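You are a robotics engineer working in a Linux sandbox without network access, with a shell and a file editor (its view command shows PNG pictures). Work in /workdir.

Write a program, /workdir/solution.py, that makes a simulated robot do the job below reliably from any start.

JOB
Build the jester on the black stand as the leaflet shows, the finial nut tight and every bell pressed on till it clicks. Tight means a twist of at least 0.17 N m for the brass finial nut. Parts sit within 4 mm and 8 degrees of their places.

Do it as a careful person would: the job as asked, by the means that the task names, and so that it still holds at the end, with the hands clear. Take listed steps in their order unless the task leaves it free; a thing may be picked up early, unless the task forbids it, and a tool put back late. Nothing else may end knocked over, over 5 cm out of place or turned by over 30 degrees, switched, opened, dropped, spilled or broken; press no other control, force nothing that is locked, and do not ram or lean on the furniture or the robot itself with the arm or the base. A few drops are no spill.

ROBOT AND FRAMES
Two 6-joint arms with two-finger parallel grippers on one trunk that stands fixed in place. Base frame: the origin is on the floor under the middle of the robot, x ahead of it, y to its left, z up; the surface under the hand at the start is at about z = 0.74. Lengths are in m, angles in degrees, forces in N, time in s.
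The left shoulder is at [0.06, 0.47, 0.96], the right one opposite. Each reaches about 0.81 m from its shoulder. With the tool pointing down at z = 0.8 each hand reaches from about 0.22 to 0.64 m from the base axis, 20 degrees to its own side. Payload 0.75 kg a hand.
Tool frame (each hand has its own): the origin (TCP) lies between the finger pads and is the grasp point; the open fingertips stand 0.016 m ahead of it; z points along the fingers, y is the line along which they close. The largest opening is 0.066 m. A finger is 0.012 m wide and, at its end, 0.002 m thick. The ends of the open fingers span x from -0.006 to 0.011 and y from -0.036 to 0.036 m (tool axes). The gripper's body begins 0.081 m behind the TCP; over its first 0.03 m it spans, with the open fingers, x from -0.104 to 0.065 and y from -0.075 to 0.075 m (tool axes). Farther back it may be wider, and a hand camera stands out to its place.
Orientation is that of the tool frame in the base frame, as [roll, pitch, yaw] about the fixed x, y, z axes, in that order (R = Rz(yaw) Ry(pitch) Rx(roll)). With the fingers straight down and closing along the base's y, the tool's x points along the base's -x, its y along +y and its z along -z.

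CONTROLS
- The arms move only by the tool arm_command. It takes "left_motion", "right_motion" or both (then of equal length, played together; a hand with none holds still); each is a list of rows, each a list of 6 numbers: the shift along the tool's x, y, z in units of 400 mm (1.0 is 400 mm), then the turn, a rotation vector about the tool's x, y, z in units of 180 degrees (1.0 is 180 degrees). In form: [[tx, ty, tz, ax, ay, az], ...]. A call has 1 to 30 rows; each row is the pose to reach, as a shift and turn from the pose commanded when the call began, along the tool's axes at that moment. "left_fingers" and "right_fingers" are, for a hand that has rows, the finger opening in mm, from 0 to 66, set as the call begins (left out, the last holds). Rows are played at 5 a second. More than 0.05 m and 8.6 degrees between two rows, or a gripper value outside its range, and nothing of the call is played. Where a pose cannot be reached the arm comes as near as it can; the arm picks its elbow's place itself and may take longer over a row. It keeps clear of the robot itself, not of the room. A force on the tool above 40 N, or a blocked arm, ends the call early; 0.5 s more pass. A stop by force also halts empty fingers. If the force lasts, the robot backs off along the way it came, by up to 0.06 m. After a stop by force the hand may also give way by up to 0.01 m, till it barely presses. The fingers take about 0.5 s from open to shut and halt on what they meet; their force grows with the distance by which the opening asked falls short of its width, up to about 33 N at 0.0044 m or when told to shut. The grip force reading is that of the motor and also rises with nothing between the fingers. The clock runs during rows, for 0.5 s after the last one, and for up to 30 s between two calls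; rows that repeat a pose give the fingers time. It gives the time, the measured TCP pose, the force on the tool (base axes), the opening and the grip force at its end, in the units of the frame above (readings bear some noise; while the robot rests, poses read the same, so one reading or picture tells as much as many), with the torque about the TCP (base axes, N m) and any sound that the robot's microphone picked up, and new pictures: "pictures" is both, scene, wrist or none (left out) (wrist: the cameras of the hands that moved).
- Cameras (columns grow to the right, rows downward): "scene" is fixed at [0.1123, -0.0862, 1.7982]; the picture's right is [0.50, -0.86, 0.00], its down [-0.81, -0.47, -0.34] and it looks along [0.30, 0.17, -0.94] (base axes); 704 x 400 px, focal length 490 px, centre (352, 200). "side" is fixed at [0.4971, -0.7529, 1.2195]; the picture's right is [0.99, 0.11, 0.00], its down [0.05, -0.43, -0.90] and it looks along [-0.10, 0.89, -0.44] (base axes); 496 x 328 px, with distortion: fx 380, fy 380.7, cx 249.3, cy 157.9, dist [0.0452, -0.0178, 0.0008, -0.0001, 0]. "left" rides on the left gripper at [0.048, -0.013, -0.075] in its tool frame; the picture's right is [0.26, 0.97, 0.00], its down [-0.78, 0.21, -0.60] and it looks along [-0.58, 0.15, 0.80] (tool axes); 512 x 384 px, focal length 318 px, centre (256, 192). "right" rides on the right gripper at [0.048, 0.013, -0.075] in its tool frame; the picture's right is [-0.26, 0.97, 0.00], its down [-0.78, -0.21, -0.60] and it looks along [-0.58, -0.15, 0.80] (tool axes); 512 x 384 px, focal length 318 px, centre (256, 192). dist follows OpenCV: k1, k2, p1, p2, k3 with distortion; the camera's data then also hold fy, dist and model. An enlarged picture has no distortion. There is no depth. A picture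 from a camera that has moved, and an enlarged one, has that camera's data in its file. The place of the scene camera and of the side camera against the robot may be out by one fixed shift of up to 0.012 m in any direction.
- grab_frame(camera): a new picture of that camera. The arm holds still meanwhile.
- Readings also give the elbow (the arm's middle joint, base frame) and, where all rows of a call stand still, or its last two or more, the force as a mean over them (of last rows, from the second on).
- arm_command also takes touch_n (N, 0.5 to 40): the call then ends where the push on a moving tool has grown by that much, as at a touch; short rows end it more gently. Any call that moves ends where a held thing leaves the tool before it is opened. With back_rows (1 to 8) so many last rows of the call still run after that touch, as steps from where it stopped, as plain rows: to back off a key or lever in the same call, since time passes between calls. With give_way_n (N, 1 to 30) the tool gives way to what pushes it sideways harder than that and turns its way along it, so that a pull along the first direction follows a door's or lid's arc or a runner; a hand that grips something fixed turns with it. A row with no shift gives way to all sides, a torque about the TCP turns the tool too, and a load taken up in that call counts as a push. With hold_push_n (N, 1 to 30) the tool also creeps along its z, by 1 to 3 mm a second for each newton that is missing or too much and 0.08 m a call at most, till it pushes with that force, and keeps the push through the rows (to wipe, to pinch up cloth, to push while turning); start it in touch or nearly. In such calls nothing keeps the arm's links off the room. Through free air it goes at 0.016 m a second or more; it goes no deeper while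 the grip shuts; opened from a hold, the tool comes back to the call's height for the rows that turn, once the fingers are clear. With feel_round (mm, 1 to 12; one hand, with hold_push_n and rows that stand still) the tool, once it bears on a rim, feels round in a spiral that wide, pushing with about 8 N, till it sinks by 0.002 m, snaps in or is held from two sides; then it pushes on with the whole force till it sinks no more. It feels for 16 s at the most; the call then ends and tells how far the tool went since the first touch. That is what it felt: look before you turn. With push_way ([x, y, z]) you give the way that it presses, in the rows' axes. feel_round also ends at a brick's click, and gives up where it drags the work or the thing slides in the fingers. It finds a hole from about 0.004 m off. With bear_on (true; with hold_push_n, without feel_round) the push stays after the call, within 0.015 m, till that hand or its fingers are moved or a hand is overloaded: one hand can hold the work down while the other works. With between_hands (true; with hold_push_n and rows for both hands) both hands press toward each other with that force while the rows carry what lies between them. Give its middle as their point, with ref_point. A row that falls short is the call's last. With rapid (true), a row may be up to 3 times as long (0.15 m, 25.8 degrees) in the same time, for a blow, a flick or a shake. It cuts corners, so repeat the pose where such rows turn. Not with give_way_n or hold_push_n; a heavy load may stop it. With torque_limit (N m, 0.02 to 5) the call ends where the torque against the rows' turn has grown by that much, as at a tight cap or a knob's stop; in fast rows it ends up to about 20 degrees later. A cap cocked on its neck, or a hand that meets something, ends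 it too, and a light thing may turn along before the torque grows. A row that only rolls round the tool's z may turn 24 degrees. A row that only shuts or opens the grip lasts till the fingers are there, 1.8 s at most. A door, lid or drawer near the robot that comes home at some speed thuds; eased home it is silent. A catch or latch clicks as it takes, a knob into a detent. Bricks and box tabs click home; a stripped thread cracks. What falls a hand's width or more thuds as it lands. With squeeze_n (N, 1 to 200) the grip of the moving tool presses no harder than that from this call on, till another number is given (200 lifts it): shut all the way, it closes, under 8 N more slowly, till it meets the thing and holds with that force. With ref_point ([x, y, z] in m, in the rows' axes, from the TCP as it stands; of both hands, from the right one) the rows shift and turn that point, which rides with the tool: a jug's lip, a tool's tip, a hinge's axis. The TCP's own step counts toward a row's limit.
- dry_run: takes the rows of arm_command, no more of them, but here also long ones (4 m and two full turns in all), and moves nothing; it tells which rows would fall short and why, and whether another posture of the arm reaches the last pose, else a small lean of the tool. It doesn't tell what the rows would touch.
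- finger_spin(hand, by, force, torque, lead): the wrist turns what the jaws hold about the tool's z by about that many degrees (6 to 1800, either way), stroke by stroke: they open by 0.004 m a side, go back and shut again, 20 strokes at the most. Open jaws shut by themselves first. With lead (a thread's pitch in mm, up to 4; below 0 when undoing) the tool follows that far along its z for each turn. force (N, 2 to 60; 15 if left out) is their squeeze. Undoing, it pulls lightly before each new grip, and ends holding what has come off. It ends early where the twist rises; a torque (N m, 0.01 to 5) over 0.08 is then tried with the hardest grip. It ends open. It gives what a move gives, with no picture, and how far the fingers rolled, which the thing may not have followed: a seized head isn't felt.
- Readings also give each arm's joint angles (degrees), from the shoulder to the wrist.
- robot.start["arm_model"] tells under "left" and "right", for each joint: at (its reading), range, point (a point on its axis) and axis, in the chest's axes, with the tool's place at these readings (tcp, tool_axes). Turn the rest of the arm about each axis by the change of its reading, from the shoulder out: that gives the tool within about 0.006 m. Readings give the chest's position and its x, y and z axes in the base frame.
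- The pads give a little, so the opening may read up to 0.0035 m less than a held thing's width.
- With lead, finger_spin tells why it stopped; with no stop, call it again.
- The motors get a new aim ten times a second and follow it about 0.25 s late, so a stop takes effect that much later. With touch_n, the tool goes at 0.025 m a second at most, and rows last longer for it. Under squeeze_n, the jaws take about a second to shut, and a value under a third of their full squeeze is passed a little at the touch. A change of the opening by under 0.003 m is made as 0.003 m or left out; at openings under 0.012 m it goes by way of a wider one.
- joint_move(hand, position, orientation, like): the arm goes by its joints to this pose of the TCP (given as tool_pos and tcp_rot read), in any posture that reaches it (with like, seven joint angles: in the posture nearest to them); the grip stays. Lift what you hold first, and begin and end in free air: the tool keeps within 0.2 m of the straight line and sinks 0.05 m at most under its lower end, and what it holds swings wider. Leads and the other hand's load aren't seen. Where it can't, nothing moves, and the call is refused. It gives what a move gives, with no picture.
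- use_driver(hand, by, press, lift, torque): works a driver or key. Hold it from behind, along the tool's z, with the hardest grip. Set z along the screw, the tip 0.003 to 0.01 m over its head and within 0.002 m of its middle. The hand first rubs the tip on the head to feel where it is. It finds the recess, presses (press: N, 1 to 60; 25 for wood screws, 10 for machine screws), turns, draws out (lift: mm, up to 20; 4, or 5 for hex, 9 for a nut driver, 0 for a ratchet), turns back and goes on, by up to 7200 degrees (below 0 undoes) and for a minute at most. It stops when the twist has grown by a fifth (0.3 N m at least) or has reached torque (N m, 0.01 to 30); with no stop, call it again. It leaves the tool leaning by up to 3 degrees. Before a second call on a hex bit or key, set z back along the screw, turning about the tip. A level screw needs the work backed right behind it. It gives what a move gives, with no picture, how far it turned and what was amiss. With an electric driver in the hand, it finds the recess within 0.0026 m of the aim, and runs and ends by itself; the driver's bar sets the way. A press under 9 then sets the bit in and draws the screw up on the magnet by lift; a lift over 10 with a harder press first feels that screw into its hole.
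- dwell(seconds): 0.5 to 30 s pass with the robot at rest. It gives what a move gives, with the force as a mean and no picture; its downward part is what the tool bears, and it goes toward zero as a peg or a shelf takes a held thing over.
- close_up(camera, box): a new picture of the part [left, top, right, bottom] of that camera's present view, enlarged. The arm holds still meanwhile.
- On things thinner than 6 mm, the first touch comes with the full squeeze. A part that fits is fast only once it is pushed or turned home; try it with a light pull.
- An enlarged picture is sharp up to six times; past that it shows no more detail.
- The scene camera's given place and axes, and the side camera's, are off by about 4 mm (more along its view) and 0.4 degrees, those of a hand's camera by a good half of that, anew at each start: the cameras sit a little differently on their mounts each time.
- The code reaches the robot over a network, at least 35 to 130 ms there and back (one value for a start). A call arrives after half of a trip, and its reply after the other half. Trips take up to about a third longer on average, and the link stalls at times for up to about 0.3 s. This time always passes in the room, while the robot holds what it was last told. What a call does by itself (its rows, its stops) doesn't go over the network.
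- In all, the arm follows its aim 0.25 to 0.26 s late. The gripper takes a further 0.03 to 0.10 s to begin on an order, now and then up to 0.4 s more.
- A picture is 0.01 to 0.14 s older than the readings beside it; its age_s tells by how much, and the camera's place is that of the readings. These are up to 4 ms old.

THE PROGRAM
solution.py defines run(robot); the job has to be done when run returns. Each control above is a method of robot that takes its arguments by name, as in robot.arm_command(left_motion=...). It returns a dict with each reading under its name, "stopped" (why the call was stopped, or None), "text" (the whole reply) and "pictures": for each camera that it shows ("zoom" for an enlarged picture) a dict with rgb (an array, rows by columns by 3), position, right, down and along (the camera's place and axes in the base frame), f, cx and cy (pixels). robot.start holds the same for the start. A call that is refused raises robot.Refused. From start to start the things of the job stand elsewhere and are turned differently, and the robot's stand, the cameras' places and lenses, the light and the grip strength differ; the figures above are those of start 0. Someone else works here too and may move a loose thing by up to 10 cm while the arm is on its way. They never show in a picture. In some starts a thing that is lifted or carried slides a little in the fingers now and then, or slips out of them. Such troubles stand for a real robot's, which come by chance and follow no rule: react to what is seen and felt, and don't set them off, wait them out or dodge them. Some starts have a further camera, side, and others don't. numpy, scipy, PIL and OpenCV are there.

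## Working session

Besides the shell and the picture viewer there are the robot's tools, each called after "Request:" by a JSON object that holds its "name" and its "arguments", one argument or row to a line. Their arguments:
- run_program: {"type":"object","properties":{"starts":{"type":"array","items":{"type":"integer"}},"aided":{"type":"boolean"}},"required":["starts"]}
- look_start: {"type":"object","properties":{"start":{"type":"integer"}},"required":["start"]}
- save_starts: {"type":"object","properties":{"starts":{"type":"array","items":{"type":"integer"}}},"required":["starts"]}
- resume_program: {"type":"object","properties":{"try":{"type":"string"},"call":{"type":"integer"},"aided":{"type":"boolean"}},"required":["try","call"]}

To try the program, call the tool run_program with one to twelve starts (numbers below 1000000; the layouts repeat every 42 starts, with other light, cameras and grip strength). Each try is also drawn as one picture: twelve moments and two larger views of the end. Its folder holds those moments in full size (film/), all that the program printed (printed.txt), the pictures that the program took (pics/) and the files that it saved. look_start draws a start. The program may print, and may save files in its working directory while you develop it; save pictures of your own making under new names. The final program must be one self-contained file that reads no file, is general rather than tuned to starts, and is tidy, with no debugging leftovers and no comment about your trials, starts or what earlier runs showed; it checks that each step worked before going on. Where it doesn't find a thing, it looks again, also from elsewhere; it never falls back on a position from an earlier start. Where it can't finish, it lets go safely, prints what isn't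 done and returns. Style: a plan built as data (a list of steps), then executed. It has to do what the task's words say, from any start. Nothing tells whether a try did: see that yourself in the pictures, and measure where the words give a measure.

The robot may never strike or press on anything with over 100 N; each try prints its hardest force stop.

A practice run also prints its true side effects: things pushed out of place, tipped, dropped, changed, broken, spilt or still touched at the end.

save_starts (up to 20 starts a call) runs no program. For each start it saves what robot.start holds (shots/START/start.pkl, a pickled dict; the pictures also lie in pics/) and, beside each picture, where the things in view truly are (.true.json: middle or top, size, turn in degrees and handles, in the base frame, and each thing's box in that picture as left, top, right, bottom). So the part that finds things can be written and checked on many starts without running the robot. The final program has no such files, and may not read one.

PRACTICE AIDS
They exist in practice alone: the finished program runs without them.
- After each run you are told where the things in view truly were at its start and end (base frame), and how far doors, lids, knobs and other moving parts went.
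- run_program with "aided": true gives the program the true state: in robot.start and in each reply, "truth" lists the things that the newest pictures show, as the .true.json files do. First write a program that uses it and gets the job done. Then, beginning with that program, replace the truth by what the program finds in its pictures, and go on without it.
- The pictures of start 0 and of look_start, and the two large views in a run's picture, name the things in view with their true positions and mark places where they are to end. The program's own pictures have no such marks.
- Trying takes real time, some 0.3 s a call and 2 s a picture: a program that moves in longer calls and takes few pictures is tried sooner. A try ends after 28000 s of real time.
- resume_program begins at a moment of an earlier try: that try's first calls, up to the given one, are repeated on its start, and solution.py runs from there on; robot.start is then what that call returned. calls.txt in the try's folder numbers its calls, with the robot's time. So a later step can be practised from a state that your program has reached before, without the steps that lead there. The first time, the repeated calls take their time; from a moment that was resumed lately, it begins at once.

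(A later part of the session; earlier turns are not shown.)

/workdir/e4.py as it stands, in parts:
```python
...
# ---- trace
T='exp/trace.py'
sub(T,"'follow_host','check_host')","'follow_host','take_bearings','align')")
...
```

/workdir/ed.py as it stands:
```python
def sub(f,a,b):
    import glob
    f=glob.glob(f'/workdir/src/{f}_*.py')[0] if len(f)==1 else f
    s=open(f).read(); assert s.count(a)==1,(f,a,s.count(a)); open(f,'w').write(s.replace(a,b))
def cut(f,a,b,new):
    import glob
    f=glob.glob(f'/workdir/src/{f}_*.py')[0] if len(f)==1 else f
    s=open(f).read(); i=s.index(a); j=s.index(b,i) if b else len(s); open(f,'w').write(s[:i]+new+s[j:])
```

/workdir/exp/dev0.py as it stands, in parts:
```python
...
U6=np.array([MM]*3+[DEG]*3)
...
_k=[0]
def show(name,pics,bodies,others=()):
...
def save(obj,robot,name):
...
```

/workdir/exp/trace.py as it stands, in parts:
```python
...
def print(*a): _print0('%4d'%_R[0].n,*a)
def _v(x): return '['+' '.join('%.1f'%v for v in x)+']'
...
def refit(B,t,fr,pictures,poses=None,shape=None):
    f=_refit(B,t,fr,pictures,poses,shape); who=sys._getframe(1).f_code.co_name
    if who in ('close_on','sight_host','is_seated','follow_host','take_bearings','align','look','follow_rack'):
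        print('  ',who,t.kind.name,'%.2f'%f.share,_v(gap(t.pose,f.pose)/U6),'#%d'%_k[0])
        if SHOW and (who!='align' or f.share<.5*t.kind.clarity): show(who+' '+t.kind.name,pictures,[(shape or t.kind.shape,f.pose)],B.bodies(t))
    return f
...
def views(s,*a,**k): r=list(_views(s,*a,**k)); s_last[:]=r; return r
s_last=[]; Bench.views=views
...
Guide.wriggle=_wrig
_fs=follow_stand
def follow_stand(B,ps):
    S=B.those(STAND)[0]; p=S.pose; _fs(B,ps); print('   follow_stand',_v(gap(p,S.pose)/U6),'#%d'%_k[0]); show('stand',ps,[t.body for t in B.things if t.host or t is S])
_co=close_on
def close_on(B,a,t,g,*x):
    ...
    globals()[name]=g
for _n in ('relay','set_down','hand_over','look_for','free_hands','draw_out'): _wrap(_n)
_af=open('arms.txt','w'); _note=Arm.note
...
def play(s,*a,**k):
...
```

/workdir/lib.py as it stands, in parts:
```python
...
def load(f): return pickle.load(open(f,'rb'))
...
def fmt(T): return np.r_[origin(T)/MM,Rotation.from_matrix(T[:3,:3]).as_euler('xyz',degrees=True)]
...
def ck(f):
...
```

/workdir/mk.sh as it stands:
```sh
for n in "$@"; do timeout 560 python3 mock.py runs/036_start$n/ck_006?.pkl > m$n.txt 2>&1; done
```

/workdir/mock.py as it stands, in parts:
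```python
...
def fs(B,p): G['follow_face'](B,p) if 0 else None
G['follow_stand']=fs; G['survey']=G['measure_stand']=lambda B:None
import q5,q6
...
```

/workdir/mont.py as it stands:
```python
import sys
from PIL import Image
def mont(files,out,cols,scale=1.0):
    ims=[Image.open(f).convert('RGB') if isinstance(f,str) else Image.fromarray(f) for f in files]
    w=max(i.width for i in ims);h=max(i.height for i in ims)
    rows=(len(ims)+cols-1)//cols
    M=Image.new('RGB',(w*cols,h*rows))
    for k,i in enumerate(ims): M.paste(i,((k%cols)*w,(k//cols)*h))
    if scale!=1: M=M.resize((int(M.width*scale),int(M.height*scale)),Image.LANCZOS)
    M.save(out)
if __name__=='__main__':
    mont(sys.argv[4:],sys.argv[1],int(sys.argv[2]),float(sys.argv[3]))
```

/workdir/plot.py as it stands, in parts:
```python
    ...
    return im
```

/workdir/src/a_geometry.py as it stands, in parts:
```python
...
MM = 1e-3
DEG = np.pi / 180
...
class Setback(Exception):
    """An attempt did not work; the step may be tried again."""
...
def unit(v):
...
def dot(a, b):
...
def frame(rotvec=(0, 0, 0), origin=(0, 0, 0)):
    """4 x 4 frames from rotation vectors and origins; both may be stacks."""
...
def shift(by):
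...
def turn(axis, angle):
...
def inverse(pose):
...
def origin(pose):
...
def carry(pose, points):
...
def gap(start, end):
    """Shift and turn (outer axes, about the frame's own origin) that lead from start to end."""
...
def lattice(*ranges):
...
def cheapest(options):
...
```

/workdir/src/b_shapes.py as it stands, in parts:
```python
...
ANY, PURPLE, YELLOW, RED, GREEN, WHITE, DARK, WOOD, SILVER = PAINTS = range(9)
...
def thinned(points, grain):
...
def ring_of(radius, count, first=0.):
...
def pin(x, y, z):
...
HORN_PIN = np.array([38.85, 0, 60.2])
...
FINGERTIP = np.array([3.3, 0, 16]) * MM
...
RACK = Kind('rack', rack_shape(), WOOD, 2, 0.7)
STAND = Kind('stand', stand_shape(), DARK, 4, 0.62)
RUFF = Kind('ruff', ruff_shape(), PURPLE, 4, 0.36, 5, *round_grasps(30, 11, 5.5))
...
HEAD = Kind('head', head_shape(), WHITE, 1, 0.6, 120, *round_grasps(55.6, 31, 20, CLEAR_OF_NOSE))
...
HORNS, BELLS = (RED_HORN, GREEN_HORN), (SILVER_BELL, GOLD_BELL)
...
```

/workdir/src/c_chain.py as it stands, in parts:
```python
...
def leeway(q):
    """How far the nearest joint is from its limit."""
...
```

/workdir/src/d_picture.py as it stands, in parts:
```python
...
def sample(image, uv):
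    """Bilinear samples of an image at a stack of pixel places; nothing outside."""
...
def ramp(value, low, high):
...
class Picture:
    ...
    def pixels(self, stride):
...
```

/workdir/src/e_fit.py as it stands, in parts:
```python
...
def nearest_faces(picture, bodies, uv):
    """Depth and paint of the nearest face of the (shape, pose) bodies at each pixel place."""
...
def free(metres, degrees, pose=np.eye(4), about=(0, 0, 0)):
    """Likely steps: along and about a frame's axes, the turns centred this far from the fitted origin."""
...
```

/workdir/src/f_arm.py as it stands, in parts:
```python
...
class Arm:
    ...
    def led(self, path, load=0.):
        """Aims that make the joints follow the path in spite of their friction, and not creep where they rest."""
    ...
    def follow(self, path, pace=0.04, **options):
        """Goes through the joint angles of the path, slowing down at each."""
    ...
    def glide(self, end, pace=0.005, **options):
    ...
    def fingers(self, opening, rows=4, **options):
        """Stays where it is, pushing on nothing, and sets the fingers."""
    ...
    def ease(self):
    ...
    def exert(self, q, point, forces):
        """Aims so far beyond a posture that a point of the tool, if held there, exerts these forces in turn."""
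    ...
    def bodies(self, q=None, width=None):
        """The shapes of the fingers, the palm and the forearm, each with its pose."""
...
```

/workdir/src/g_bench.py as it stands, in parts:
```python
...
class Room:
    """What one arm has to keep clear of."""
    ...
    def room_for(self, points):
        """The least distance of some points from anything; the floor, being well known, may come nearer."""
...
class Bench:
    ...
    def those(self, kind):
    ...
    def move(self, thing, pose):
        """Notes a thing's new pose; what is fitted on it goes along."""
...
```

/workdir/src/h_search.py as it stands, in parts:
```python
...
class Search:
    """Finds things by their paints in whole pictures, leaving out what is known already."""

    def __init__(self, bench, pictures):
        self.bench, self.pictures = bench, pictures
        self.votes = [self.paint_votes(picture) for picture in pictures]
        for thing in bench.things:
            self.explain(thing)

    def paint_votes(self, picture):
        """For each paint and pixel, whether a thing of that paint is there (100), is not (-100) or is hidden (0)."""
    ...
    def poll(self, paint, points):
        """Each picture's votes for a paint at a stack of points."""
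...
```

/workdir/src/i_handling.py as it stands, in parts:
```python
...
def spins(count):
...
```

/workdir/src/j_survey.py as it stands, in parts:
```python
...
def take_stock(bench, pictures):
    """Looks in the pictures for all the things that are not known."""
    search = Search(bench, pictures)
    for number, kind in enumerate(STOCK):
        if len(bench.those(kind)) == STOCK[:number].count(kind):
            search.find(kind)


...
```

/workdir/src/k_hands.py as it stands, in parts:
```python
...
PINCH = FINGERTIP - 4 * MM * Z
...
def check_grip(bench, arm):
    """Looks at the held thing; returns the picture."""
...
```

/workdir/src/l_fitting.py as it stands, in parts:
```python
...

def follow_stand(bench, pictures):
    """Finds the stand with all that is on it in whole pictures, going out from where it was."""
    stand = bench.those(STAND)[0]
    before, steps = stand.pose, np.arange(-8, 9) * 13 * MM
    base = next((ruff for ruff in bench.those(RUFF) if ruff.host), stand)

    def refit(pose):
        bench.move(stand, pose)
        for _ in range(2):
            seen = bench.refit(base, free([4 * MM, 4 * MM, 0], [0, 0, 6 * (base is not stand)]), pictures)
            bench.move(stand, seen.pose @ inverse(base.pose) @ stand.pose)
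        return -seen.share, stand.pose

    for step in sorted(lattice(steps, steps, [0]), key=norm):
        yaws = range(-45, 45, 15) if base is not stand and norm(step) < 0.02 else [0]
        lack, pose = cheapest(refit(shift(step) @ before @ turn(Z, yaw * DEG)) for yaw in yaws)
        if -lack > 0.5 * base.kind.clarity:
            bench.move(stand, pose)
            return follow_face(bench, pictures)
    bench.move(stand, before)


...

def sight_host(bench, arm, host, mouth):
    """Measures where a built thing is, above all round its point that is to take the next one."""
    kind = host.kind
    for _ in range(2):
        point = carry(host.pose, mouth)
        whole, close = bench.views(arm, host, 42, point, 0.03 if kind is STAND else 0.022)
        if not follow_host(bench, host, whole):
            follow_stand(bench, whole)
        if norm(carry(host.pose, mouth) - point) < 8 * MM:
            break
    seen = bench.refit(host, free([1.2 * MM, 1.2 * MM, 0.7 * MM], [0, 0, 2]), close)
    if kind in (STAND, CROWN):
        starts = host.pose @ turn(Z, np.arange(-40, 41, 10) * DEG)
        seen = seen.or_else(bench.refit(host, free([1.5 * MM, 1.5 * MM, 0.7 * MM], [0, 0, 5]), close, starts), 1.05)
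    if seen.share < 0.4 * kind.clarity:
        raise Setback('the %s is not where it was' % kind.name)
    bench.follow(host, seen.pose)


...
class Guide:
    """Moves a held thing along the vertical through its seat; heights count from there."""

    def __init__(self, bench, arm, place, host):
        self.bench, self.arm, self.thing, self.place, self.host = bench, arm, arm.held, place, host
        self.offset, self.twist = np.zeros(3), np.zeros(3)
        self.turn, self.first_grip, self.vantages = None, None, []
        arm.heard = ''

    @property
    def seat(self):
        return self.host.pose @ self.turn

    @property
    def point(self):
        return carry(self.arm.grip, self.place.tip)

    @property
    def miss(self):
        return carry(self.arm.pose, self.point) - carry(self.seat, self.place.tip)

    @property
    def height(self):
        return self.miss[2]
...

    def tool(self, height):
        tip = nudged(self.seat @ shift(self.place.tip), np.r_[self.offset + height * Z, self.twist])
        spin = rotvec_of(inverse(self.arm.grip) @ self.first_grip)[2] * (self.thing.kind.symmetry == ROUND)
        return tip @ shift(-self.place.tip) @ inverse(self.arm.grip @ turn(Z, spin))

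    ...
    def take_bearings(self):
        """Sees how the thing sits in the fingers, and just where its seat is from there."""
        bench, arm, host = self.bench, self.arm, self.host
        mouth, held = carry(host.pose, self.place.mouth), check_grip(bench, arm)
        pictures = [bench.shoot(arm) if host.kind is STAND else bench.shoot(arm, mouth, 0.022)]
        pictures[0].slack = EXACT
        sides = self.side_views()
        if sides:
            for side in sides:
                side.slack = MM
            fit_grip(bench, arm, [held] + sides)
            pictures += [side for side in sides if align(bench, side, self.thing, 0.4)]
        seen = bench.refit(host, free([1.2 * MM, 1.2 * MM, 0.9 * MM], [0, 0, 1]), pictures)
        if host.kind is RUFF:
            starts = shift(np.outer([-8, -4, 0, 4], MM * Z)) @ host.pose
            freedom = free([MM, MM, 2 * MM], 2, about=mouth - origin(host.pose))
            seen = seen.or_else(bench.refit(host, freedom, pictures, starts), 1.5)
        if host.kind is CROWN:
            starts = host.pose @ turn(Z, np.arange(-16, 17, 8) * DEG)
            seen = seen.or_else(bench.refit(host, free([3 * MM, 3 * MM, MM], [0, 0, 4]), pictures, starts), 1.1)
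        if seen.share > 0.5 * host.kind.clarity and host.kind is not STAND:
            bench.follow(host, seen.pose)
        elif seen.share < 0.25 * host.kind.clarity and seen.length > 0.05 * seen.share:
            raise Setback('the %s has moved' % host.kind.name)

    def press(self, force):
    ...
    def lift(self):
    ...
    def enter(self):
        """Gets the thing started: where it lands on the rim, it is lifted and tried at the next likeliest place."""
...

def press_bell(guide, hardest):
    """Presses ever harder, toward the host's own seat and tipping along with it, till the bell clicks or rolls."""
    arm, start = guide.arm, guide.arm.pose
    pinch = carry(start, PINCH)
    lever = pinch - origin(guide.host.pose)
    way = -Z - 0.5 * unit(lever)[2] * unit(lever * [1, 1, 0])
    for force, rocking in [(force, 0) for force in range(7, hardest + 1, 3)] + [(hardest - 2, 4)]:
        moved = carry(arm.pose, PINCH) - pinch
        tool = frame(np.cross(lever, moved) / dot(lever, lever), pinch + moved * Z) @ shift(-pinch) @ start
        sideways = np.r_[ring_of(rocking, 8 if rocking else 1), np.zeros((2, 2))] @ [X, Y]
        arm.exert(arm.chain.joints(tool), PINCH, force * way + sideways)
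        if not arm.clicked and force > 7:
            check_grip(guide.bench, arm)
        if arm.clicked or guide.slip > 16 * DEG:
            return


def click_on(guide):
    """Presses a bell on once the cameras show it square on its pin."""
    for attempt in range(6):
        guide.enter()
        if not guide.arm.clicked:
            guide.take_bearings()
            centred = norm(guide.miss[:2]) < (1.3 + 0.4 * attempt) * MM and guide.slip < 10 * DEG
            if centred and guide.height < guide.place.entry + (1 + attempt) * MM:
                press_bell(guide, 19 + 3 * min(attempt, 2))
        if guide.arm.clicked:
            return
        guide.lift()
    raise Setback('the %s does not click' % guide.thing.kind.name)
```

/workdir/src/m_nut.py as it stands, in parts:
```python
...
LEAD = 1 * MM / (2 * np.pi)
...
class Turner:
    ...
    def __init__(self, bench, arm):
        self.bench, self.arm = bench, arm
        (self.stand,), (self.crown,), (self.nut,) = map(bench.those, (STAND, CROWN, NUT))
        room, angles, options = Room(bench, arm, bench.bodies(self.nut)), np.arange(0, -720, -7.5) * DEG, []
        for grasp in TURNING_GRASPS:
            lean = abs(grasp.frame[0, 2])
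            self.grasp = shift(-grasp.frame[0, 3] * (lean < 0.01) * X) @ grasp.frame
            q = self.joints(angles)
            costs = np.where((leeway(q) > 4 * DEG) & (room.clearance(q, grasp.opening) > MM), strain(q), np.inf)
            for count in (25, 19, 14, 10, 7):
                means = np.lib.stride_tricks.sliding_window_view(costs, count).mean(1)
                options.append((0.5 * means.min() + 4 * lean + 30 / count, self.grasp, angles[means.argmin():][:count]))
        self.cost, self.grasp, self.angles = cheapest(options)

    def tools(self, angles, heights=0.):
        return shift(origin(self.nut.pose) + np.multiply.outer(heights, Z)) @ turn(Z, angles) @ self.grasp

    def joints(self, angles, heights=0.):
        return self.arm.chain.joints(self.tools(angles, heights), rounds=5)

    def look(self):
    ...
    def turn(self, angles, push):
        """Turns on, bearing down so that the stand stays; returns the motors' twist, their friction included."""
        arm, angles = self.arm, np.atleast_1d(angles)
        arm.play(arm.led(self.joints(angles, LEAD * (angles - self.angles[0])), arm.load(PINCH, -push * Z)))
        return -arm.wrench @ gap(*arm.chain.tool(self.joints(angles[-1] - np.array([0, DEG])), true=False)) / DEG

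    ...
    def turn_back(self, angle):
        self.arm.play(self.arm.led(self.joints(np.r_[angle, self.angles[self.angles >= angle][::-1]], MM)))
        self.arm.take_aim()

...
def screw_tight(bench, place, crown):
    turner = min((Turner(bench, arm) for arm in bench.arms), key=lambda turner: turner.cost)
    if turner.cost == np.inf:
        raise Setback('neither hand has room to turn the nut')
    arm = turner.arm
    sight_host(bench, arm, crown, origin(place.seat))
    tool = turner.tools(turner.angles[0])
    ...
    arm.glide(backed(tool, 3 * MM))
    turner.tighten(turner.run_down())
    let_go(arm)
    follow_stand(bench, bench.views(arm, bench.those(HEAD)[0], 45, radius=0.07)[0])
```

```bash
cd /workdir && rm -rf src_038 && cp -r src src_038 && cat > e39.py <<'E'
from ed import *
# nut: homing pull
sub('m','''    def tools(self, angles, heights=0.):
        return shift(origin(self.nut.pose) + np.multiply.outer(heights, Z)) @ turn(Z, angles) @ self.grasp

    def joints(self, angles, heights=0.):
        return self.arm.chain.joints(self.tools(angles, heights), rounds=5)
''','''    def tools(self, angles, shifts=0.):
        return shift(origin(self.nut.pose) + shifts) @ turn(Z, angles) @ self.grasp

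    def joints(self, angles, shifts=0.):
        return self.arm.chain.joints(self.tools(angles, shifts), rounds=5)
''')
sub('m','''        self.cost, self.grasp, self.angles = cheapest(options)
''','''        self.cost, self.grasp, self.angles = cheapest(options)
        self.home = origin(self.stand.pose)
''')
sub('m','''        """Turns on, bearing down so that the stand stays; returns the motors' twist, their friction included."""
        arm, angles = self.arm, np.atleast_1d(angles)
        arm.play(arm.led(self.joints(angles, LEAD * (angles - self.angles[0])), arm.load(PINCH, -push * Z)))
''','''        """Turns on, bearing down and drawing a creeping stand back; returns the motors' twist, friction included."""
        arm, angles, back = self.arm, np.atleast_1d(angles), (self.home - origin(self.stand.pose)) * [1, 1, 0]
        turned, pull = self.angles[0] - angles, unit(back) * 3 * MM * ramp(norm(back), 0.01, 0.02)
        shifts = np.outer(turned, -LEAD * Z) + np.outer(ramp(turned, 0, 45 * DEG), pull)
        arm.play(arm.led(self.joints(angles, shifts), arm.load(PINCH, -push * Z)))
''')
sub('m','[::-1]], MM)))','[::-1]], MM * Z)))')
sub('m','''    follow_stand(bench, bench.views(arm, bench.those(HEAD)[0], 45, radius=0.07)[0])
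''','''    follow_face(bench, arm)
''')
sub('h','''    def __init__(self, bench, pictures):
        self.bench, self.pictures = bench, pictures
        self.votes = [self.paint_votes(picture) for picture in pictures]
        for thing in bench.things:
''','''    def __init__(self, bench, pictures, known):
        self.bench, self.pictures = bench, pictures
        self.votes = [self.paint_votes(picture) for picture in pictures]
        for thing in known:
''')
sub('j','Search(bench, pictures)','Search(bench, pictures, bench.things)')
cut('l','def follow_stand(','def sight_host(','''def likeliest_pose(search, stand, built):
    """The pose of the stand, near the supposed one, at which the paints of what is built get most votes."""
    points, paints = [], []
    for thing in built:
        shape = thing.kind.shape
        shown = (shape.paints == thing.kind.paint) & (shape.normals[:, 2] > -0.3)
        points.extend(carry(inverse(stand.pose) @ thing.pose, thinned(shape.skin[shown[shape.skin_faces]], 9 * MM)))
        paints += [thing.kind.paint] * (len(points) - len(paints))
    weights = np.where(np.equal(paints, DARK), 0.3, 1)

    def best_of(poses):
        marks = sum(np.maximum(votes, 0) @ weights for _, votes in search.poll(paints, carry(poses, points)))
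        return -marks.max(), poses[marks.argmax()]

    pose = stand.pose
    for steps in (np.arange(-130, 131, 10) * MM, np.arange(-14, 15, 2) * MM):
        poses = shift(lattice(steps, steps, [0])) @ pose
        pose = cheapest(best_of(poses @ spin) for spin in turn(Z, np.arange(-45, 45, 5) * DEG))[1]
    return pose


def find_stand(bench, arm):
    """Looks from afar for the stand with all that is on it."""
    stand = bench.those(STAND)[0]
    before, built = stand.pose, [thing for thing in bench.things if thing.host or thing is stand]
    base = next((thing for thing in built if thing.kind is RUFF), stand)
    pictures = bench.views(arm, base, 30, radius=0.22)[0]
    search = Search(bench, pictures, [thing for thing in bench.things if thing not in built])
    bench.move(stand, likeliest_pose(search, stand, built))
    for _ in range(2):
        seen = bench.refit(base, free([3 * MM, 3 * MM, 0], [0, 0, 4 * (base is not stand)]), pictures)
        bench.move(stand, seen.pose @ inverse(base.pose) @ stand.pose)
    if seen.share < 0.5 * base.kind.clarity:
        bench.move(stand, before)
    follow_face(bench, arm)


def follow_face(bench, arm):
    """Settles by the head's white half, if that is on, which of its four ways the stand is turned."""
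    for head in [head for head in bench.those(HEAD) if head.host]:
        lights, whites = [], []
        for picture in bench.views(arm, head, 45, radius=0.07)[0]:
            uv = picture.pixels(4)
            faces = np.array([nearest_faces(picture, [(HEAD.shape, pose)], uv) for pose in head.pose @ spins(4)])
            seen = faces[0, 0] < nearest_faces(picture, bench.bodies(head) + picture.hands, uv)[0]
            lights.extend(sample(picture.rgb, uv).min(1)[seen])
            whites.extend(faces[:, 1, seen].T == WHITE)
        bench.move(head.host, head.host.pose @ spins(4)[np.argmax((lights - np.mean(lights)) @ whites)])


''')
sub('l','            follow_stand(bench, whole)\n','            find_stand(bench, arm)\n')
# bells
sub('l','''    def tool(self, height):
''','''    @property
    def creep(self):
        """How far the thing has slid in the fingers since then."""
        return carry(self.arm.grip - self.first_grip, self.thing.kind.shape.middle)

    def tool(self, height):
''')
sub('l','''        if host.kind is RUFF:
            starts = shift(np.outer([-8, -4, 0, 4], MM * Z)) @ host.pose
''','''        if self.thing.kind in BELLS:
            starts = shift([-8 * MM * Z, -4 * MM * Z, 0 * Z, 4 * MM * Z, self.miss]) @ host.pose
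''')
cut('l','def press_bell(',None,'''def press_bell(guide, hardest):
    """Presses ever harder, toward the host's own seat and tipping along with it, till the bell clicks or slips."""
    arm, start = guide.arm, guide.arm.pose
    pinch = carry(start, PINCH)
    lever = pinch - origin(guide.host.pose)
    inward = -unit(lever * [1, 1, 0])
    for force, rocking in [(force, 0) for force in range(7, hardest + 1, 3)] + [(hardest - 2, 4)]:
        moved = carry(arm.pose, PINCH) - pinch
        way = 0.5 * unit(lever)[2] * ramp(moved @ inward, 3 * MM, 0.5 * MM) * inward - Z
        tool = frame(np.cross(lever, moved) / dot(lever, lever), pinch + moved * Z) @ shift(-pinch) @ start
        sideways = np.r_[ring_of(rocking, 8 if rocking else 1), np.zeros((2, 2))] @ [X, Y]
        arm.exert(arm.chain.joints(tool), PINCH, force * way + sideways)
        if not arm.clicked and force > 7:
            check_grip(guide.bench, arm)
        if arm.clicked or guide.slip > 16 * DEG or abs(guide.creep[0]) > 2.3 * MM:
            return


def relax(guide):
    """Takes the load off a bell that rests on its pin, and grips it anew if it has slid."""
    arm = guide.arm
    arm.glide(guide.tool(MM), 2 * MM)
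    if norm(guide.creep) > 1.5 * MM:
        arm.held, arm.grip = None, guide.first_grip
        arm.fingers(arm.width + 7 * MM)
        arm.glide(guide.tool(MM), 2 * MM)
        arm.fingers(0, 7)
        arm.held = guide.thing
    arm.ease()


def is_fast(guide):
    """Tries by a light pull whether a bell is home although no click was heard."""
    rest = guide.host.pose
    guide.arm.glide(guide.tool(8 * MM), 2 * MM)
    guide.take_bearings()
    if guide.height > 2.5 * MM or norm(guide.miss[:2]) > 2.5 * MM:
        return False
    guide.bench.follow(guide.host, rest)
    guide.arm.glide(guide.tool(0), 2 * MM)
    guide.press(7)
    return True


def click_on(guide):
    """Presses a bell on once the cameras show it square on its pin; it stays there for up to three presses."""
    presses = 0
    for attempt in range(7):
        if not presses:
            guide.enter()
        if not guide.arm.clicked:
            guide.take_bearings()
            centred = norm(guide.miss[:2]) < (1.3 + 0.4 * attempt) * MM and guide.slip < 10 * DEG
            presses = presses + 1 if centred and guide.height < 3 * MM else 3 * bool(presses)
            if centred and guide.height < guide.place.entry + (1 + attempt) * MM:
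                press_bell(guide, 19 + 3 * min(attempt, 2))
        if guide.arm.clicked:
            return
        if 0 < presses < 3 and guide.slip < 10 * DEG:
            relax(guide)
        elif presses and is_fast(guide):
            return
        else:
            presses = 0
            guide.lift()
    raise Setback('the %s does not click' % guide.thing.kind.name)
''')
sub('exp/trace.py','''_fs=follow_stand
def follow_stand(B,ps):
    S=B.those(STAND)[0]; p=S.pose; _fs(B,ps); print('   follow_stand',_v(gap(p,S.pose)/U6),'#%d'%_k[0]); show('stand',ps,[t.body for t in B.things if t.host or t is S])
''','''_fs=follow_face
def follow_face(B,a):
    S=B.those(STAND)[0]; p=S.pose; _fs(B,a); print('   follow_face',_v(gap(p,S.pose)/U6),'#%d'%_k[0]); show('stand',s_last[0],[t.body for t in B.things if t.host or t is S])
''')
sub('exp/trace.py',"'look','follow_rack')","'look','follow_rack','find_stand')")
sub('exp/trace.py',"'free_hands','draw_out')","'free_hands','draw_out','find_stand','relax','is_fast')")
sub('mock.py',"G['follow_stand']=fs; ","")
E
python3 e39.py && sed -n '/^def sight_host/,/^def is_seated/p' src/l_fitting.py
```

```text
def sight_host(bench, arm, host, mouth):
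    """Measures where a built thing is, above all round its point that is to take the next one."""
    kind = host.kind
    for _ in range(2):
        point = carry(host.pose, mouth)
        whole, close = bench.views(arm, host, 42, point, 0.03 if kind is STAND else 0.022)
        if not follow_host(bench, host, whole):
            find_stand(bench, arm)
        if norm(carry(host.pose, mouth) - point) < 8 * MM:
            break
    seen = bench.refit(host, free([1.2 * MM, 1.2 * MM, 0.7 * MM], [0, 0, 2]), close)
    if kind in (STAND, CROWN):
        starts = host.pose @ turn(Z, np.arange(-40, 41, 10) * DEG)
        seen = seen.or_else(bench.refit(host, free([1.5 * MM, 1.5 * MM, 0.7 * MM], [0, 0, 5]), close, starts), 1.05)
    if seen.share < 0.4 * kind.clarity:
        raise Setback('the %s is not where it was' % kind.name)
    bench.follow(host, seen.pose)


def is_seated(bench, arm, thing, host, seat):
```

```bash
cd /workdir && cat > e39b.py <<'E'
from ed import *
cut('l','def relax(','def is_fast(','''def regrip(guide):
    """Gets the fingers back round the middle of a bell that rests on its pin."""
    arm = guide.arm
    arm.held, arm.grip = None, guide.first_grip
    arm.fingers(arm.width + 7 * MM)
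    arm.glide(guide.tool(MM), 2 * MM)
    arm.fingers(0, 7)
    arm.held = guide.thing


''')
cut('l','def click_on(',None,'''def press_home(guide, attempt):
    """Presses a bell up to three times, as long as the cameras show it square on its pin; tells whether it is on."""
    for hardest in (19, 22, 25):
        guide.take_bearings()
        centred = norm(guide.miss[:2]) < (1.3 + 0.4 * attempt) * MM and guide.slip < 10 * DEG
        if not centred or guide.height > guide.place.entry + (1 + attempt) * MM:
            break
        caught = guide.height < 3 * MM
        if caught and norm(guide.creep) > 2 * MM:
            regrip(guide)
        press_bell(guide, hardest)
        if guide.arm.clicked or not caught or guide.slip > 10 * DEG:
            break
        guide.arm.glide(guide.tool(MM), 2 * MM)
    return guide.arm.clicked or is_fast(guide)


def click_on(guide):
    for attempt in range(5):
        guide.enter()
        if guide.arm.clicked or press_home(guide, attempt):
            return
        guide.lift()
    raise Setback('the %s does not click' % guide.thing.kind.name)
''')
sub('exp/trace.py',"'relax'","'regrip'")
E
python3 e39b.py; ls runs/038_start17 | grep -v "^x" | head -50; ls shots | head -50; (sh mk.sh 1 &  sh mk.sh 7; wait); tail -32 m1.txt | cut -c1-200; tail -5 m7.txt
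```

```text
arms.txt
calls.txt
ck_0063.pkl
ck_0063.pkl.t
ck_0127.pkl
ck_0127.pkl.t
ck_0137s.pkl
ck_0217.pkl
ck_0217.pkl.t
ck_0279.pkl
ck_0279.pkl.t
ck_0383.pkl
ck_0383.pkl.t
ck_0442.pkl
ck_0442.pkl.t
ck_0518.pkl
ck_0518.pkl.t
ck_0591.pkl
ck_0591.pkl.t
ck_0661.pkl
ck_0661.pkl.t
ck_0728.pkl
ck_0728.pkl.t
ck_1111.pkl
ck_1111.pkl.t
ck_1132s.pkl
ck_1158s.pkl
ck_1182s.pkl
ck_1206s.pkl
ck_1230s.pkl
ck_1255s.pkl
ck_1281s.pkl
ck_1305s.pkl
ck_1329s.pkl
ck_1353s.pkl
ck_1377s.pkl
film.png
log.txt
printed.txt
solution.py
0
1
10
11
12
13
14
15
16
17
18
19
2
3
4
5
6
7
8
9
  l ruff lean 37 put lean 37Done: put the ruff on the post

  r silver bell lean 4 SET DOWN at [342. -31. 760.] 
  l silver bell lean 30 put lean 30 witness az -118 el 24 d 0.21
  r silver bell lean 28 put lean 30 witness az 111 el 24 d 0.21
  r silver bell lean 22 put lean 15 witness az 101 el 24 d 0.21
  r silver bell lean 10 put lean 15 witness az 106 el 31 d 0.21Done: press the silver bells on the ruff

  l frill lean 27 put lean 37Done: put the frill on the post

  l head lean 36 put lean 37Done: put the head on the post

  r crown lean 37 put lean 37Done: put the crown on the post

  r nut lean 37 put lean 37 witness az 72 el 16 d 0.21Done: set the nut on the thread
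The nut is tight with 0.30 N m
Done: screw the nut tight

  r green horn lean 14 put lean 81 witness az 108 el 34 d 0.16 witness az 173 el 40 d 0.16
  r red horn lean 6 PASS
  l red horn lean 41 put lean 26 witness az -90 el 26 d 0.21 witness az -46 el 14 d 0.21
  r red horn lean 39 SET DOWN at [357.  74. 761.] pick 1.3/2.0 put 1.4/1.2 both inf/inf meet 8.3/5.2 rough 1.6 9s
  l red horn lean 19 PASS
  r red horn lean 51 put lean 21 witness az 76 el 31 d 0.21 witness az 127 el 45 d 0.27
  r green horn lean 33 put lean 89 witness az 86 el 31 d 0.21 witness az 59 el 44 d 0.21Done: stand the horns in the crown

  r gold bell lean 45 put lean 45 witness az 102 el 22 d 0.16
  r gold bell lean 24 put lean 37 witness az 110 el 26 d 0.16
  r gold bell lean 22 put lean 23 witness az 98 el 24 d 0.21
  r gold bell lean 12 put lean 15 witness az 99 el 24 d 0.21Done: press the gold bells on the horns

calls 1287 88s
  l gold bell lean 22 put lean 23 witness az -90 el 24 d 0.21
  l gold bell lean 18 put lean 15 witness az -113 el 31 d 0.21
  l gold bell lean 13 put lean 7 witness az -93 el 15 d 0.16Done: press the gold bells on the horns

calls 1294 125s
```

```bash
cd /workdir && ls -d runs/036*; sh mk.sh 2; tail -42 m2.txt | cut -c1-220; cat q5.py | head -30
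```

```text
runs/036_start0
runs/036_start1
runs/036_start10
runs/036_start11
runs/036_start2
runs/036_start3
runs/036_start4
runs/036_start5
runs/036_start6
runs/036_start7
runs/036_start8
runs/036_start9
  l head lean 21 put lean 22Done: put the head on the post

  l crown lean 22 put lean 23Done: put the crown on the post

  l nut lean 20 put lean 22 witness az -97 el 15 d 0.16Done: set the nut on the thread
The nut is tight with 0.30 N m
Done: screw the nut tight

  r red horn lean 29 SET DOWN at [409. -63. 756.] pick 3.8/2.2 put 0.7/1.6 both 7.5/6.3 meet 5.7/inf rough 1.7 7s
  r red horn lean 6 PASS
  l red horn lean 71 put lean 41 witness az -90 el 35 d 0.21 witness az -139 el 39 d 0.21
  r green horn lean 4 SET DOWN at [409. -63. 756.] pick 4.1/2.1 put 1.1/2.5 both 6.6/inf meet inf/10.4 rough 1.6 7s
  l green horn lean 31 put lean 61 witness az -89 el 56 d 0.21 witness az -32 el 47 d 0.21
  r green horn lean 32 SET DOWN at [409. -63. 759.] pick 2.5/1.2 put 1.1/2.2 both 5.1/4.9 meet 6.4/8.1 rough 1.5 9s
  r green horn lean 50 put lean 70 witness az 91 el 34 d 0.21 witness az 129 el 45 d 0.21
    [ relay:180 < fetch:206 < fit_one:92 < persist:152 < <genexpr>:164 < carry_out:164 ]Setback: neither hand can get hold of the red horn

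    [ relay:180 < fetch:206 < fit_one:92 < persist:152 < <genexpr>:164 < carry_out:164 ]Setback: neither hand can get hold of the red horn

    [ relay:180 < fetch:206 < fit_one:92 < persist:152 < <genexpr>:164 < carry_out:164 ]Setback: neither hand can get hold of the red horn

    [ relay:180 < fetch:206 < fit_one:92 < persist:152 < <genexpr>:164 < carry_out:164 ]Setback: neither hand can get hold of the red horn

    [ relay:180 < fetch:206 < fit_one:92 < persist:152 < <genexpr>:164 < carry_out:164 ]Setback: neither hand can get hold of the red horn

    [ relay:180 < fetch:206 < fit_one:92 < persist:152 < <genexpr>:164 < carry_out:164 ]Setback: neither hand can get hold of the red horn

    [ relay:180 < fetch:206 < fit_one:92 < persist:152 < <genexpr>:164 < carry_out:164 ]Setback: neither hand can get hold of the red horn

    [ relay:180 < fetch:206 < fit_one:92 < persist:152 < <genexpr>:164 < carry_out:164 ]Setback: neither hand can get hold of the red horn

    [ relay:180 < fetch:206 < fit_one:92 < persist:152 < <genexpr>:164 < carry_out:164 ]Setback: neither hand can get hold of the red horn

    [ relay:180 < fetch:206 < fit_one:92 < persist:152 < <genexpr>:164 < carry_out:164 ]Setback: neither hand can get hold of the red horn

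    [ relay:180 < fetch:206 < fit_one:92 < persist:152 < <genexpr>:164 < carry_out:164 ]Setback: neither hand can get hold of the red horn

    [ relay:180 < fetch:206 < fit_one:92 < persist:152 < <genexpr>:164 < carry_out:164 ]Setback: neither hand can get hold of the red horn
Not done: stand the horns in the crown
Not done: press the gold bells on the horns

calls 1137 113s
from lib import *
def opts(B,t,seats,rise):
    k=t.kind; t0=time.time()
    P={a:Holds(B,a,t,k.grasps,t.pose,LIFT) for a in B.arms}; Q={a:Holds(B,a,t,k.grasps,seats,rise) for a in B.arms}
    s=' '.join(n+' %.1f/%.1f'%tuple(best_grasp(*[h[a] for h in H])[0] for a in B.arms) for n,H in (('pick',[P]),('put',[Q]),('both',[P,Q])))
    s+=' meet %.1f/%.1f'%tuple(best_grasp(P[B.other(a)],Meeting(B,t,k.grasps,Q[a]),patience=50)[0] if P[B.other(a)].costs.min()<np.inf else np.inf for a in B.arms)
    c,g=cheapest([best_grasp(Holds(B,a,t,k.makeshifts,t.pose,LIFT)) for a in B.arms]); s+=' rough %.1f %.0fs'%(c,time.time()-t0)
    return s
if __name__=='__main__':
  for f in sys.argv[1:]:
    B=ck(f); B.setbacks=0; C=B.those(CROWN)[0]; print(f,fmt(C.pose))
    for j in range(4):
        seat=C.pose@spins(4)[j]@shift(CROWN_HOLE*MM)
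        if any(t.host and norm(origin(t.pose-seat))<.005 for t in B.things): continue
        for t in B.those(HORNS[j%2]):
            if not t.host: print(j,'az %.0f'%(azimuth(seat[:3,0])/DEG),(t.middle/MM).round(),opts(B,t,seat,.034),flush=True)
```

```bash
cd /workdir && ls shots/2 shots/2/pics; ls runs/036_start2 | head
```

```text
shots/2:
pics
start.pkl

shots/2/pics:
000_left.json
000_left.png
000_left.true.json
000_right.json
000_right.png
000_right.true.json
000_scene.json
000_scene.png
000_scene.true.json
000_side.json
000_side.png
000_side.true.json
arms.txt
calls.txt
ck_0061.pkl
ck_0061.pkl.t
ck_0126.pkl
ck_0126.pkl.t
ck_0189.pkl
ck_0189.pkl.t
ck_0251.pkl
ck_0251.pkl.t
```

```bash
cd /workdir && python3 -c "
from PIL import Image
a=Image.open('shots/2/pics/000_scene.png').crop((200,0,600,300)).resize((1000,750),Image.LANCZOS); b=Image.open('shots/2/pics/000_side.png').crop((150,60,450,260)).resize((1000,667),Image.LANCZOS)
m=Image.new('RGB',(1000,1417)); m.paste(a,(0,0)); m.paste(b,(0,750)); m.save('v/a.png')"
python3 - <<'E'
import json,glob,numpy as np
for n in range(20):
    T={}
    for f in glob.glob(f'/workdir/shots/{n}/pics/*.true.json'):
        d=json.load(open(f)); d=d if isinstance(d,list) else d.get('things',d)
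        for t in d: T[t['name']+str(t.get('middle',t.get('top')))]=t
    out=[]
    for t in T.values():
        p=np.array(t.get('middle',t.get('top')))
        r=min(np.hypot(p[0]-.06,p[1]-s) for s in (.47,-.47))
        if r>.62 and 'leaf' not in t['name']: out.append('%s (%.2f %.2f %.3f) r%.2f'%(t['name'][:14],*p,r))
    print(n,'; '.join(out))
E
```

```text
Traceback (most recent call last):
  File "<stdin>", line 10, in <module>
  File "<stdin>", line 10, in <genexpr>
IndexError: too many indices for array: array is 0-dimensional, but 1 were indexed
```

View /workdir/v/a.png

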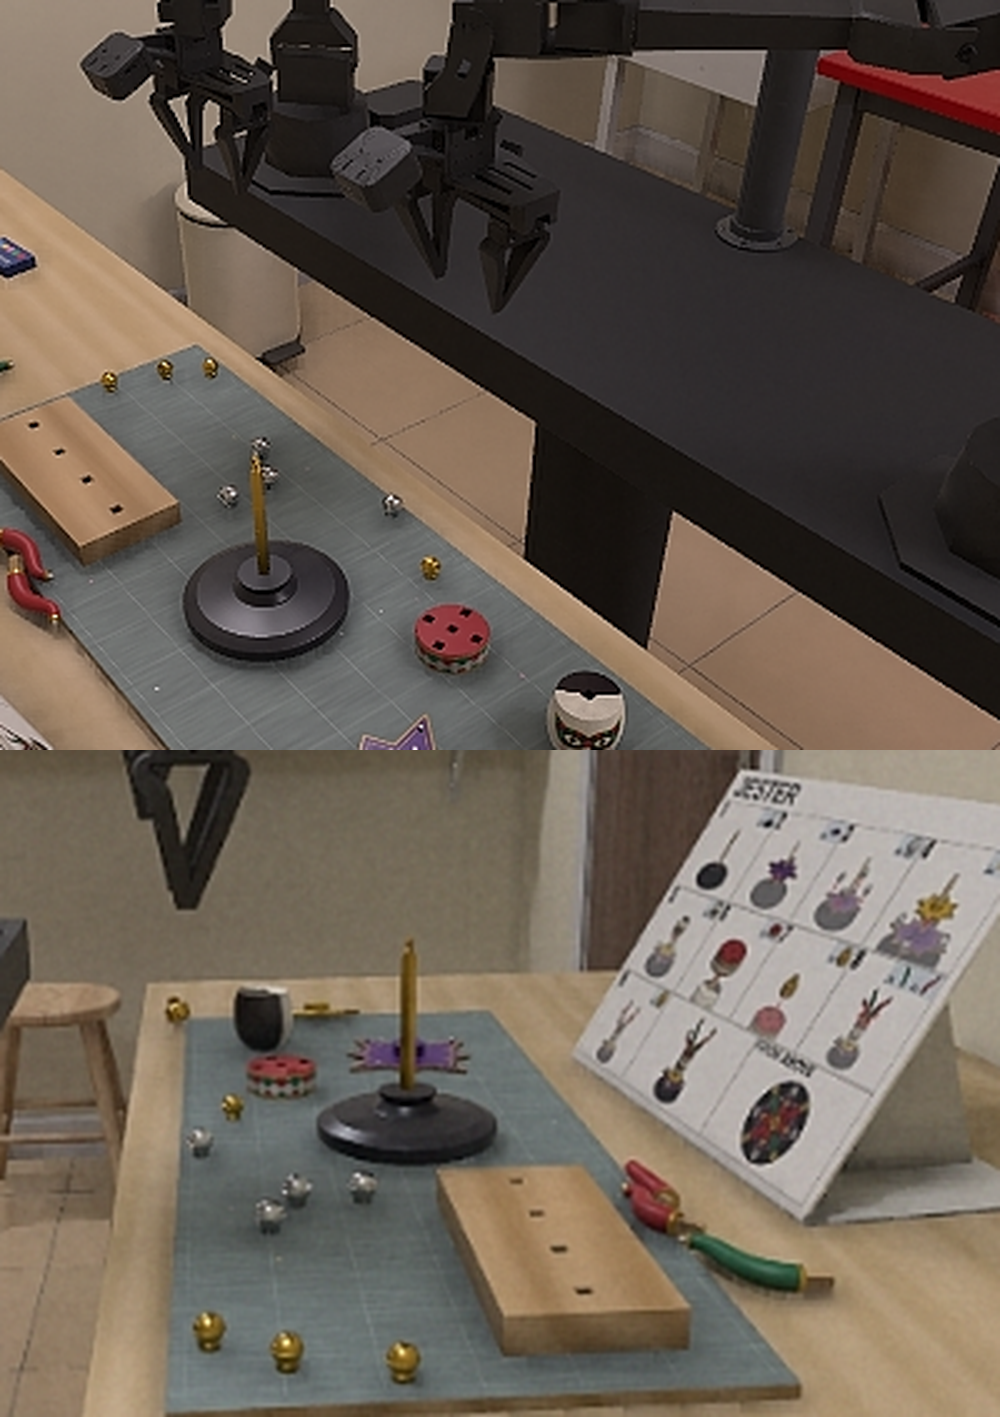

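```bash
cd /workdir && head -c 600 shots/2/pics/000_scene.true.json; python3 - <<'E'
import json,glob,numpy as np
for n in range(20):
    T={}
    for f in glob.glob(f'/workdir/shots/{n}/pics/*.true.json'):
        d=json.load(open(f)); d=d if isinstance(d,list) else d.get('things',d)
        for t in d:
            p=[v for k,v in t.items() if isinstance(v,list) and len(v)==3][0]
            T[t['name']+str(p)]=(t['name'],p)
    out=[]
    for name,p in T.values():
        r=min(np.hypot(p[0]-.06,p[1]-s) for s in (.47,-.47))
        if r>.62 and ('horn' in name or 'bell' in name or 'nut' in name): out.append('%s (%.2f %.2f %.3f) r%.2f'%(name[:9],*p,r))
    print(n,'; '.join(out))
E
```

```text
{"time_s": 0.0, "things": [{"name": "black jester stand", "centre": [0.52, 0.079, 0.827], "size": [0.14, 0.14, 0.156], "yaw": -45.0, "tilt": 0, "foot_top_z": [0.749, 0.905], "box": [273, 183, 340, 265]}, {"name": "purple ruff", "centre": [0.555, 0.302, 0.757], "size": [0.114, 0.114, 0.016], "yaw": 171.0, "tilt": 0, "foot_top_z": [0.749, 0.765], "box": [322, 286, 401, 351]}, {"name": "yellow frill", "centre": [0.484, 0.481, 0.755], "size": [0.088, 0.088, 0.013], "yaw": -55.0, "tilt": 12, "foot_top_z": [0.736, 0.774], "box": [436, 339, 488, 388]}, {"name": "masked jester head", "centre": [0.422,0 green hor (0.63 -0.19 0.754) r0.63
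1 green hor (0.63 -0.18 0.761) r0.64; red horn (0.63 -0.14 0.754) r0.66
2 red horn (0.67 -0.06 0.754) r0.74; green hor (0.69 -0.18 0.751) r0.70; red horn (0.66 -0.10 0.756) r0.70
3 red horn (0.59 -0.03 0.756) r0.69; green hor (0.59 -0.10 0.756) r0.65
4 red horn (0.57 -0.04 0.756) r0.67
5 red horn (0.57 0.05 0.756) r0.67; green hor (0.65 -0.25 0.747) r0.63; red horn (0.59 -0.11 0.761) r0.64
6 red horn (0.58 0.11 0.756) r0.63; red horn (0.60 -0.12 0.756) r0.64; green hor (0.55 0.05 0.756) r0.64
7 green hor (0.58 -0.04 0.756) r0.67; red horn (0.59 0.03 0.753) r0.69
8 green hor (0.61 -0.07 0.753) r0.68
9 green hor (0.58 -0.10 0.756) r0.64
10 red horn (0.56 0.01 0.756) r0.68; green hor (0.64 -0.15 0.748) r0.66; red horn (0.60 -0.11 0.756) r0.65
11 red horn (0.63 -0.10 0.754) r0.68; green hor (0.63 -0.14 0.748) r0.66
12 red horn (0.58 -0.04 0.756) r0.68
13 green hor (0.55 0.07 0.756) r0.63; red horn (0.68 -0.14 0.747) r0.70
14 red horn (0.59 -0.12 0.756) r0.64
15 red horn (0.65 -0.13 0.747) r0.68; red horn (0.57 -0.07 0.756) r0.65
16 red horn (0.57 0.06 0.756) r0.66; red horn (0.58 -0.05 0.757) r0.66
17 red horn (0.59 -0.08 0.756) r0.66; red horn (0.67 -0.23 0.753) r0.65
18 red horn (0.61 0.01 0.751) r0.72
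19 green hor (0.62 -0.07 0.758) r0.69; gold bell (0.48 -0.01 0.759) r0.62
```

```bash
cd /workdir && cat > q14.py <<'E'
from lib import *
B=ck('runs/036_start2/ck_0061.pkl'); B.setbacks=0; B.dice=np.random.default_rng(0)
a=B.arms[1]
hs=sorted([t for t in B.things if t.kind in HORNS],key=lambda t:-norm(t.middle-a.chain.shoulder)); t=hs[0]
for h in hs: print(h.kind.name,fmt(h.pose),carry(h.pose,[[0,0,-.011],HORN_PIN*MM])/MM)
for h in hs[1:]: B.things.remove(h)
print('rack',fmt(B.those(RACK)[0].pose),'stand',fmt(B.those(STAND)[0].pose), a.chain.upper,a.chain.fore,a.chain.hand)
G=t.kind.makeshifts; tools=t.pose@G.frame
for a in B.arms:
    R=Room(B,a,B.bodies(t)); q=a.chain.joints(tools); err=norm(origin(a.chain.tool(q)-tools),axis=1)
    ok=np.nonzero((leeway(q)>-12*DEG)&(err<1e-3))[0]; rows=[]
    for k in ok:
        rooms=[R.room_for(carry(p,s.skin))/MM for s,p in a.bodies(q[k],G.opening[k])]
        rows.append([k,leeway(q[k])/DEG,*rooms,np.arccos(-tools[k,2,2])/DEG,*carry(G.frame[k],FINGERTIP)/MM,*q[k]/DEG])
    rows=np.array(rows).reshape(-1,16); rows=rows[(rows[:,2:5].min(1)>0)]
    print(a.side,len(ok),len(rows)); print(rows[np.argsort(-np.minimum(rows[:,4],8*rows[:,2:4].min(1)))][:20].round(1))
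print(B.robot.start['arm_model']['right']['range'], a.chain.crook/DEG)
E
python3 q14.py
```

```text
red horn [689.56 -87.86 746.58 -48.62  32.87  64.74] [[695.35 -94.95 740.47]
 [671.85 -19.54 758.91]]
red horn [ 672.05 -140.71  757.83  -89.94    5.35   41.92] [[ 679.4  -148.89  757.82]
 [ 660.62  -70.07  754.27]]
green horn [ 725.41 -205.16  747.23  -84.68   -3.69   82.76] [[ 736.28 -206.47  746.21]
 [ 670.79 -159.49  755.29]]
green horn [ 605.92 -420.83  739.9    68.39    3.92 -130.6 ] [[ 613.87 -427.27  735.86]
 [ 537.22 -414.98  759.36]]
rack [ 579.1  -177.82  749.      0.      0.   -179.99] stand [528.89  72.32 748.66   0.     0.    45.37] 0.3058996730956083 0.2999670148533002 0.19972208190382956
left 0 0
[]
right 2559 39
[[15282.     -9.9     1.2    22.7    16.4   158.4    38.2     6.3     0.     25.1    32.4    76.9    21.      8.5    44.2   -34.7]
 [20037.     -6.7    26.2     0.7    12.3   153.1    40.5    12.      0.     32.1    36.9    73.7    29.2   -13.8    37.9   166.9]
 [16218.     -6.4     1.2    23.4     5.4   146.8    44.6     5.9    -0.     25.2    28.8    73.4    31.3    30.8    37.6   -73.1]
 [25771.     -9.     25.1     0.7     9.6   151.8    40.2    19.1    -0.     37.5    35.7    76.     24.5    -4.     39.1   141.7]
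 [22018.     -5.7     1.3    27.      4.8   153.6    41.5    12.      0.     32.     36.1    72.7    31.3    -7.5    34.7   -56.4]
 [20935.     -3.4    25.6     0.6     7.5   149.4    43.2    11.6    -0.     32.1    32.4    70.4    37.2    13.2    29.9   124.6]
 [15283.     -7.1    22.9     0.5    12.    156.8    38.2     6.3     0.     25.1    32.     74.1    27.5     9.4    40.6   144. ]
 [17338.     -5.3     0.5    26.4     4.5   154.1    40.9     6.6     0.     24.8    36.     72.3    32.1   -10.7    35.4   -53.9]
 [20934.     -4.2     0.4    25.4    10.3   151.9    43.2    11.6    -0.     32.1    32.9    71.2    34.9    12.     31.3   -53.9]
 [20036.     -9.7     0.4    26.     14.6   154.2    40.5    12.      0.     32.1    37.2    76.7    22.4   -13.1    41.7   -14.1]
 [22019.     -4.7    27.1     1.4     2.8   153.     41.5    12.      0.     32.     35.5    71.7    33.4    -7.1    33.4   122.8]
 [17339.     -4.3    26.5     0.6     2.8   153.7    40.9     6.6     0.     24.8    35.4    71.3    34.3   -10.4    34.    125.6]
 [26984.     -7.1     1.8    25.7     2.6   150.2    42.3    19.1     0.     37.4    35.9    74.1    28.9    -3.3    34.4   -60.1]
 [22022.     -3.      0.9    26.3     2.1   133.6    50.6    11.2     0.     32.1    29.2    70.     41.4    45.     27.6  -108.1]
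 [16219.     -5.9    23.6     1.4     1.8   143.6    44.6     5.9    -0.     25.2    28.3    72.9    33.     32.     36.8   105.2]
 [20959.    -11.3    23.2     1.      1.6   143.6    43.5    11.2    -0.1    32.1    28.6    78.3    21.2    29.3    44.5   117.2]
 [22021.     -2.3    26.8     1.      1.5   145.1    45.4    11.6     0.     32.1    32.     69.3    40.5    17.8    26.1    98.5]
 [22563.     -3.9    26.9     0.4     1.5   129.7    51.1    12.3    -0.     31.8    40.4    70.9    40.6   -47.3    29.1   159.2]
 [22023.     -3.5    26.5     1.      1.4   130.6    50.6    11.2     0.     32.1    28.6    70.5    41.1    45.7    27.9    70.8]
 [17341.     -1.5    26.2     0.3     1.3   146.9    44.4     6.3     0.     25.1    32.     68.5    41.9    13.4    25.8   102.4]]
[[-175.0, 175.0], [-104.0, 70.0], [0.0, 0.0], [2.0, 178.0], [-175.0, 175.0], [-105.0, 126.0], [-175.0, 175.0]] 11.231590086207852
```

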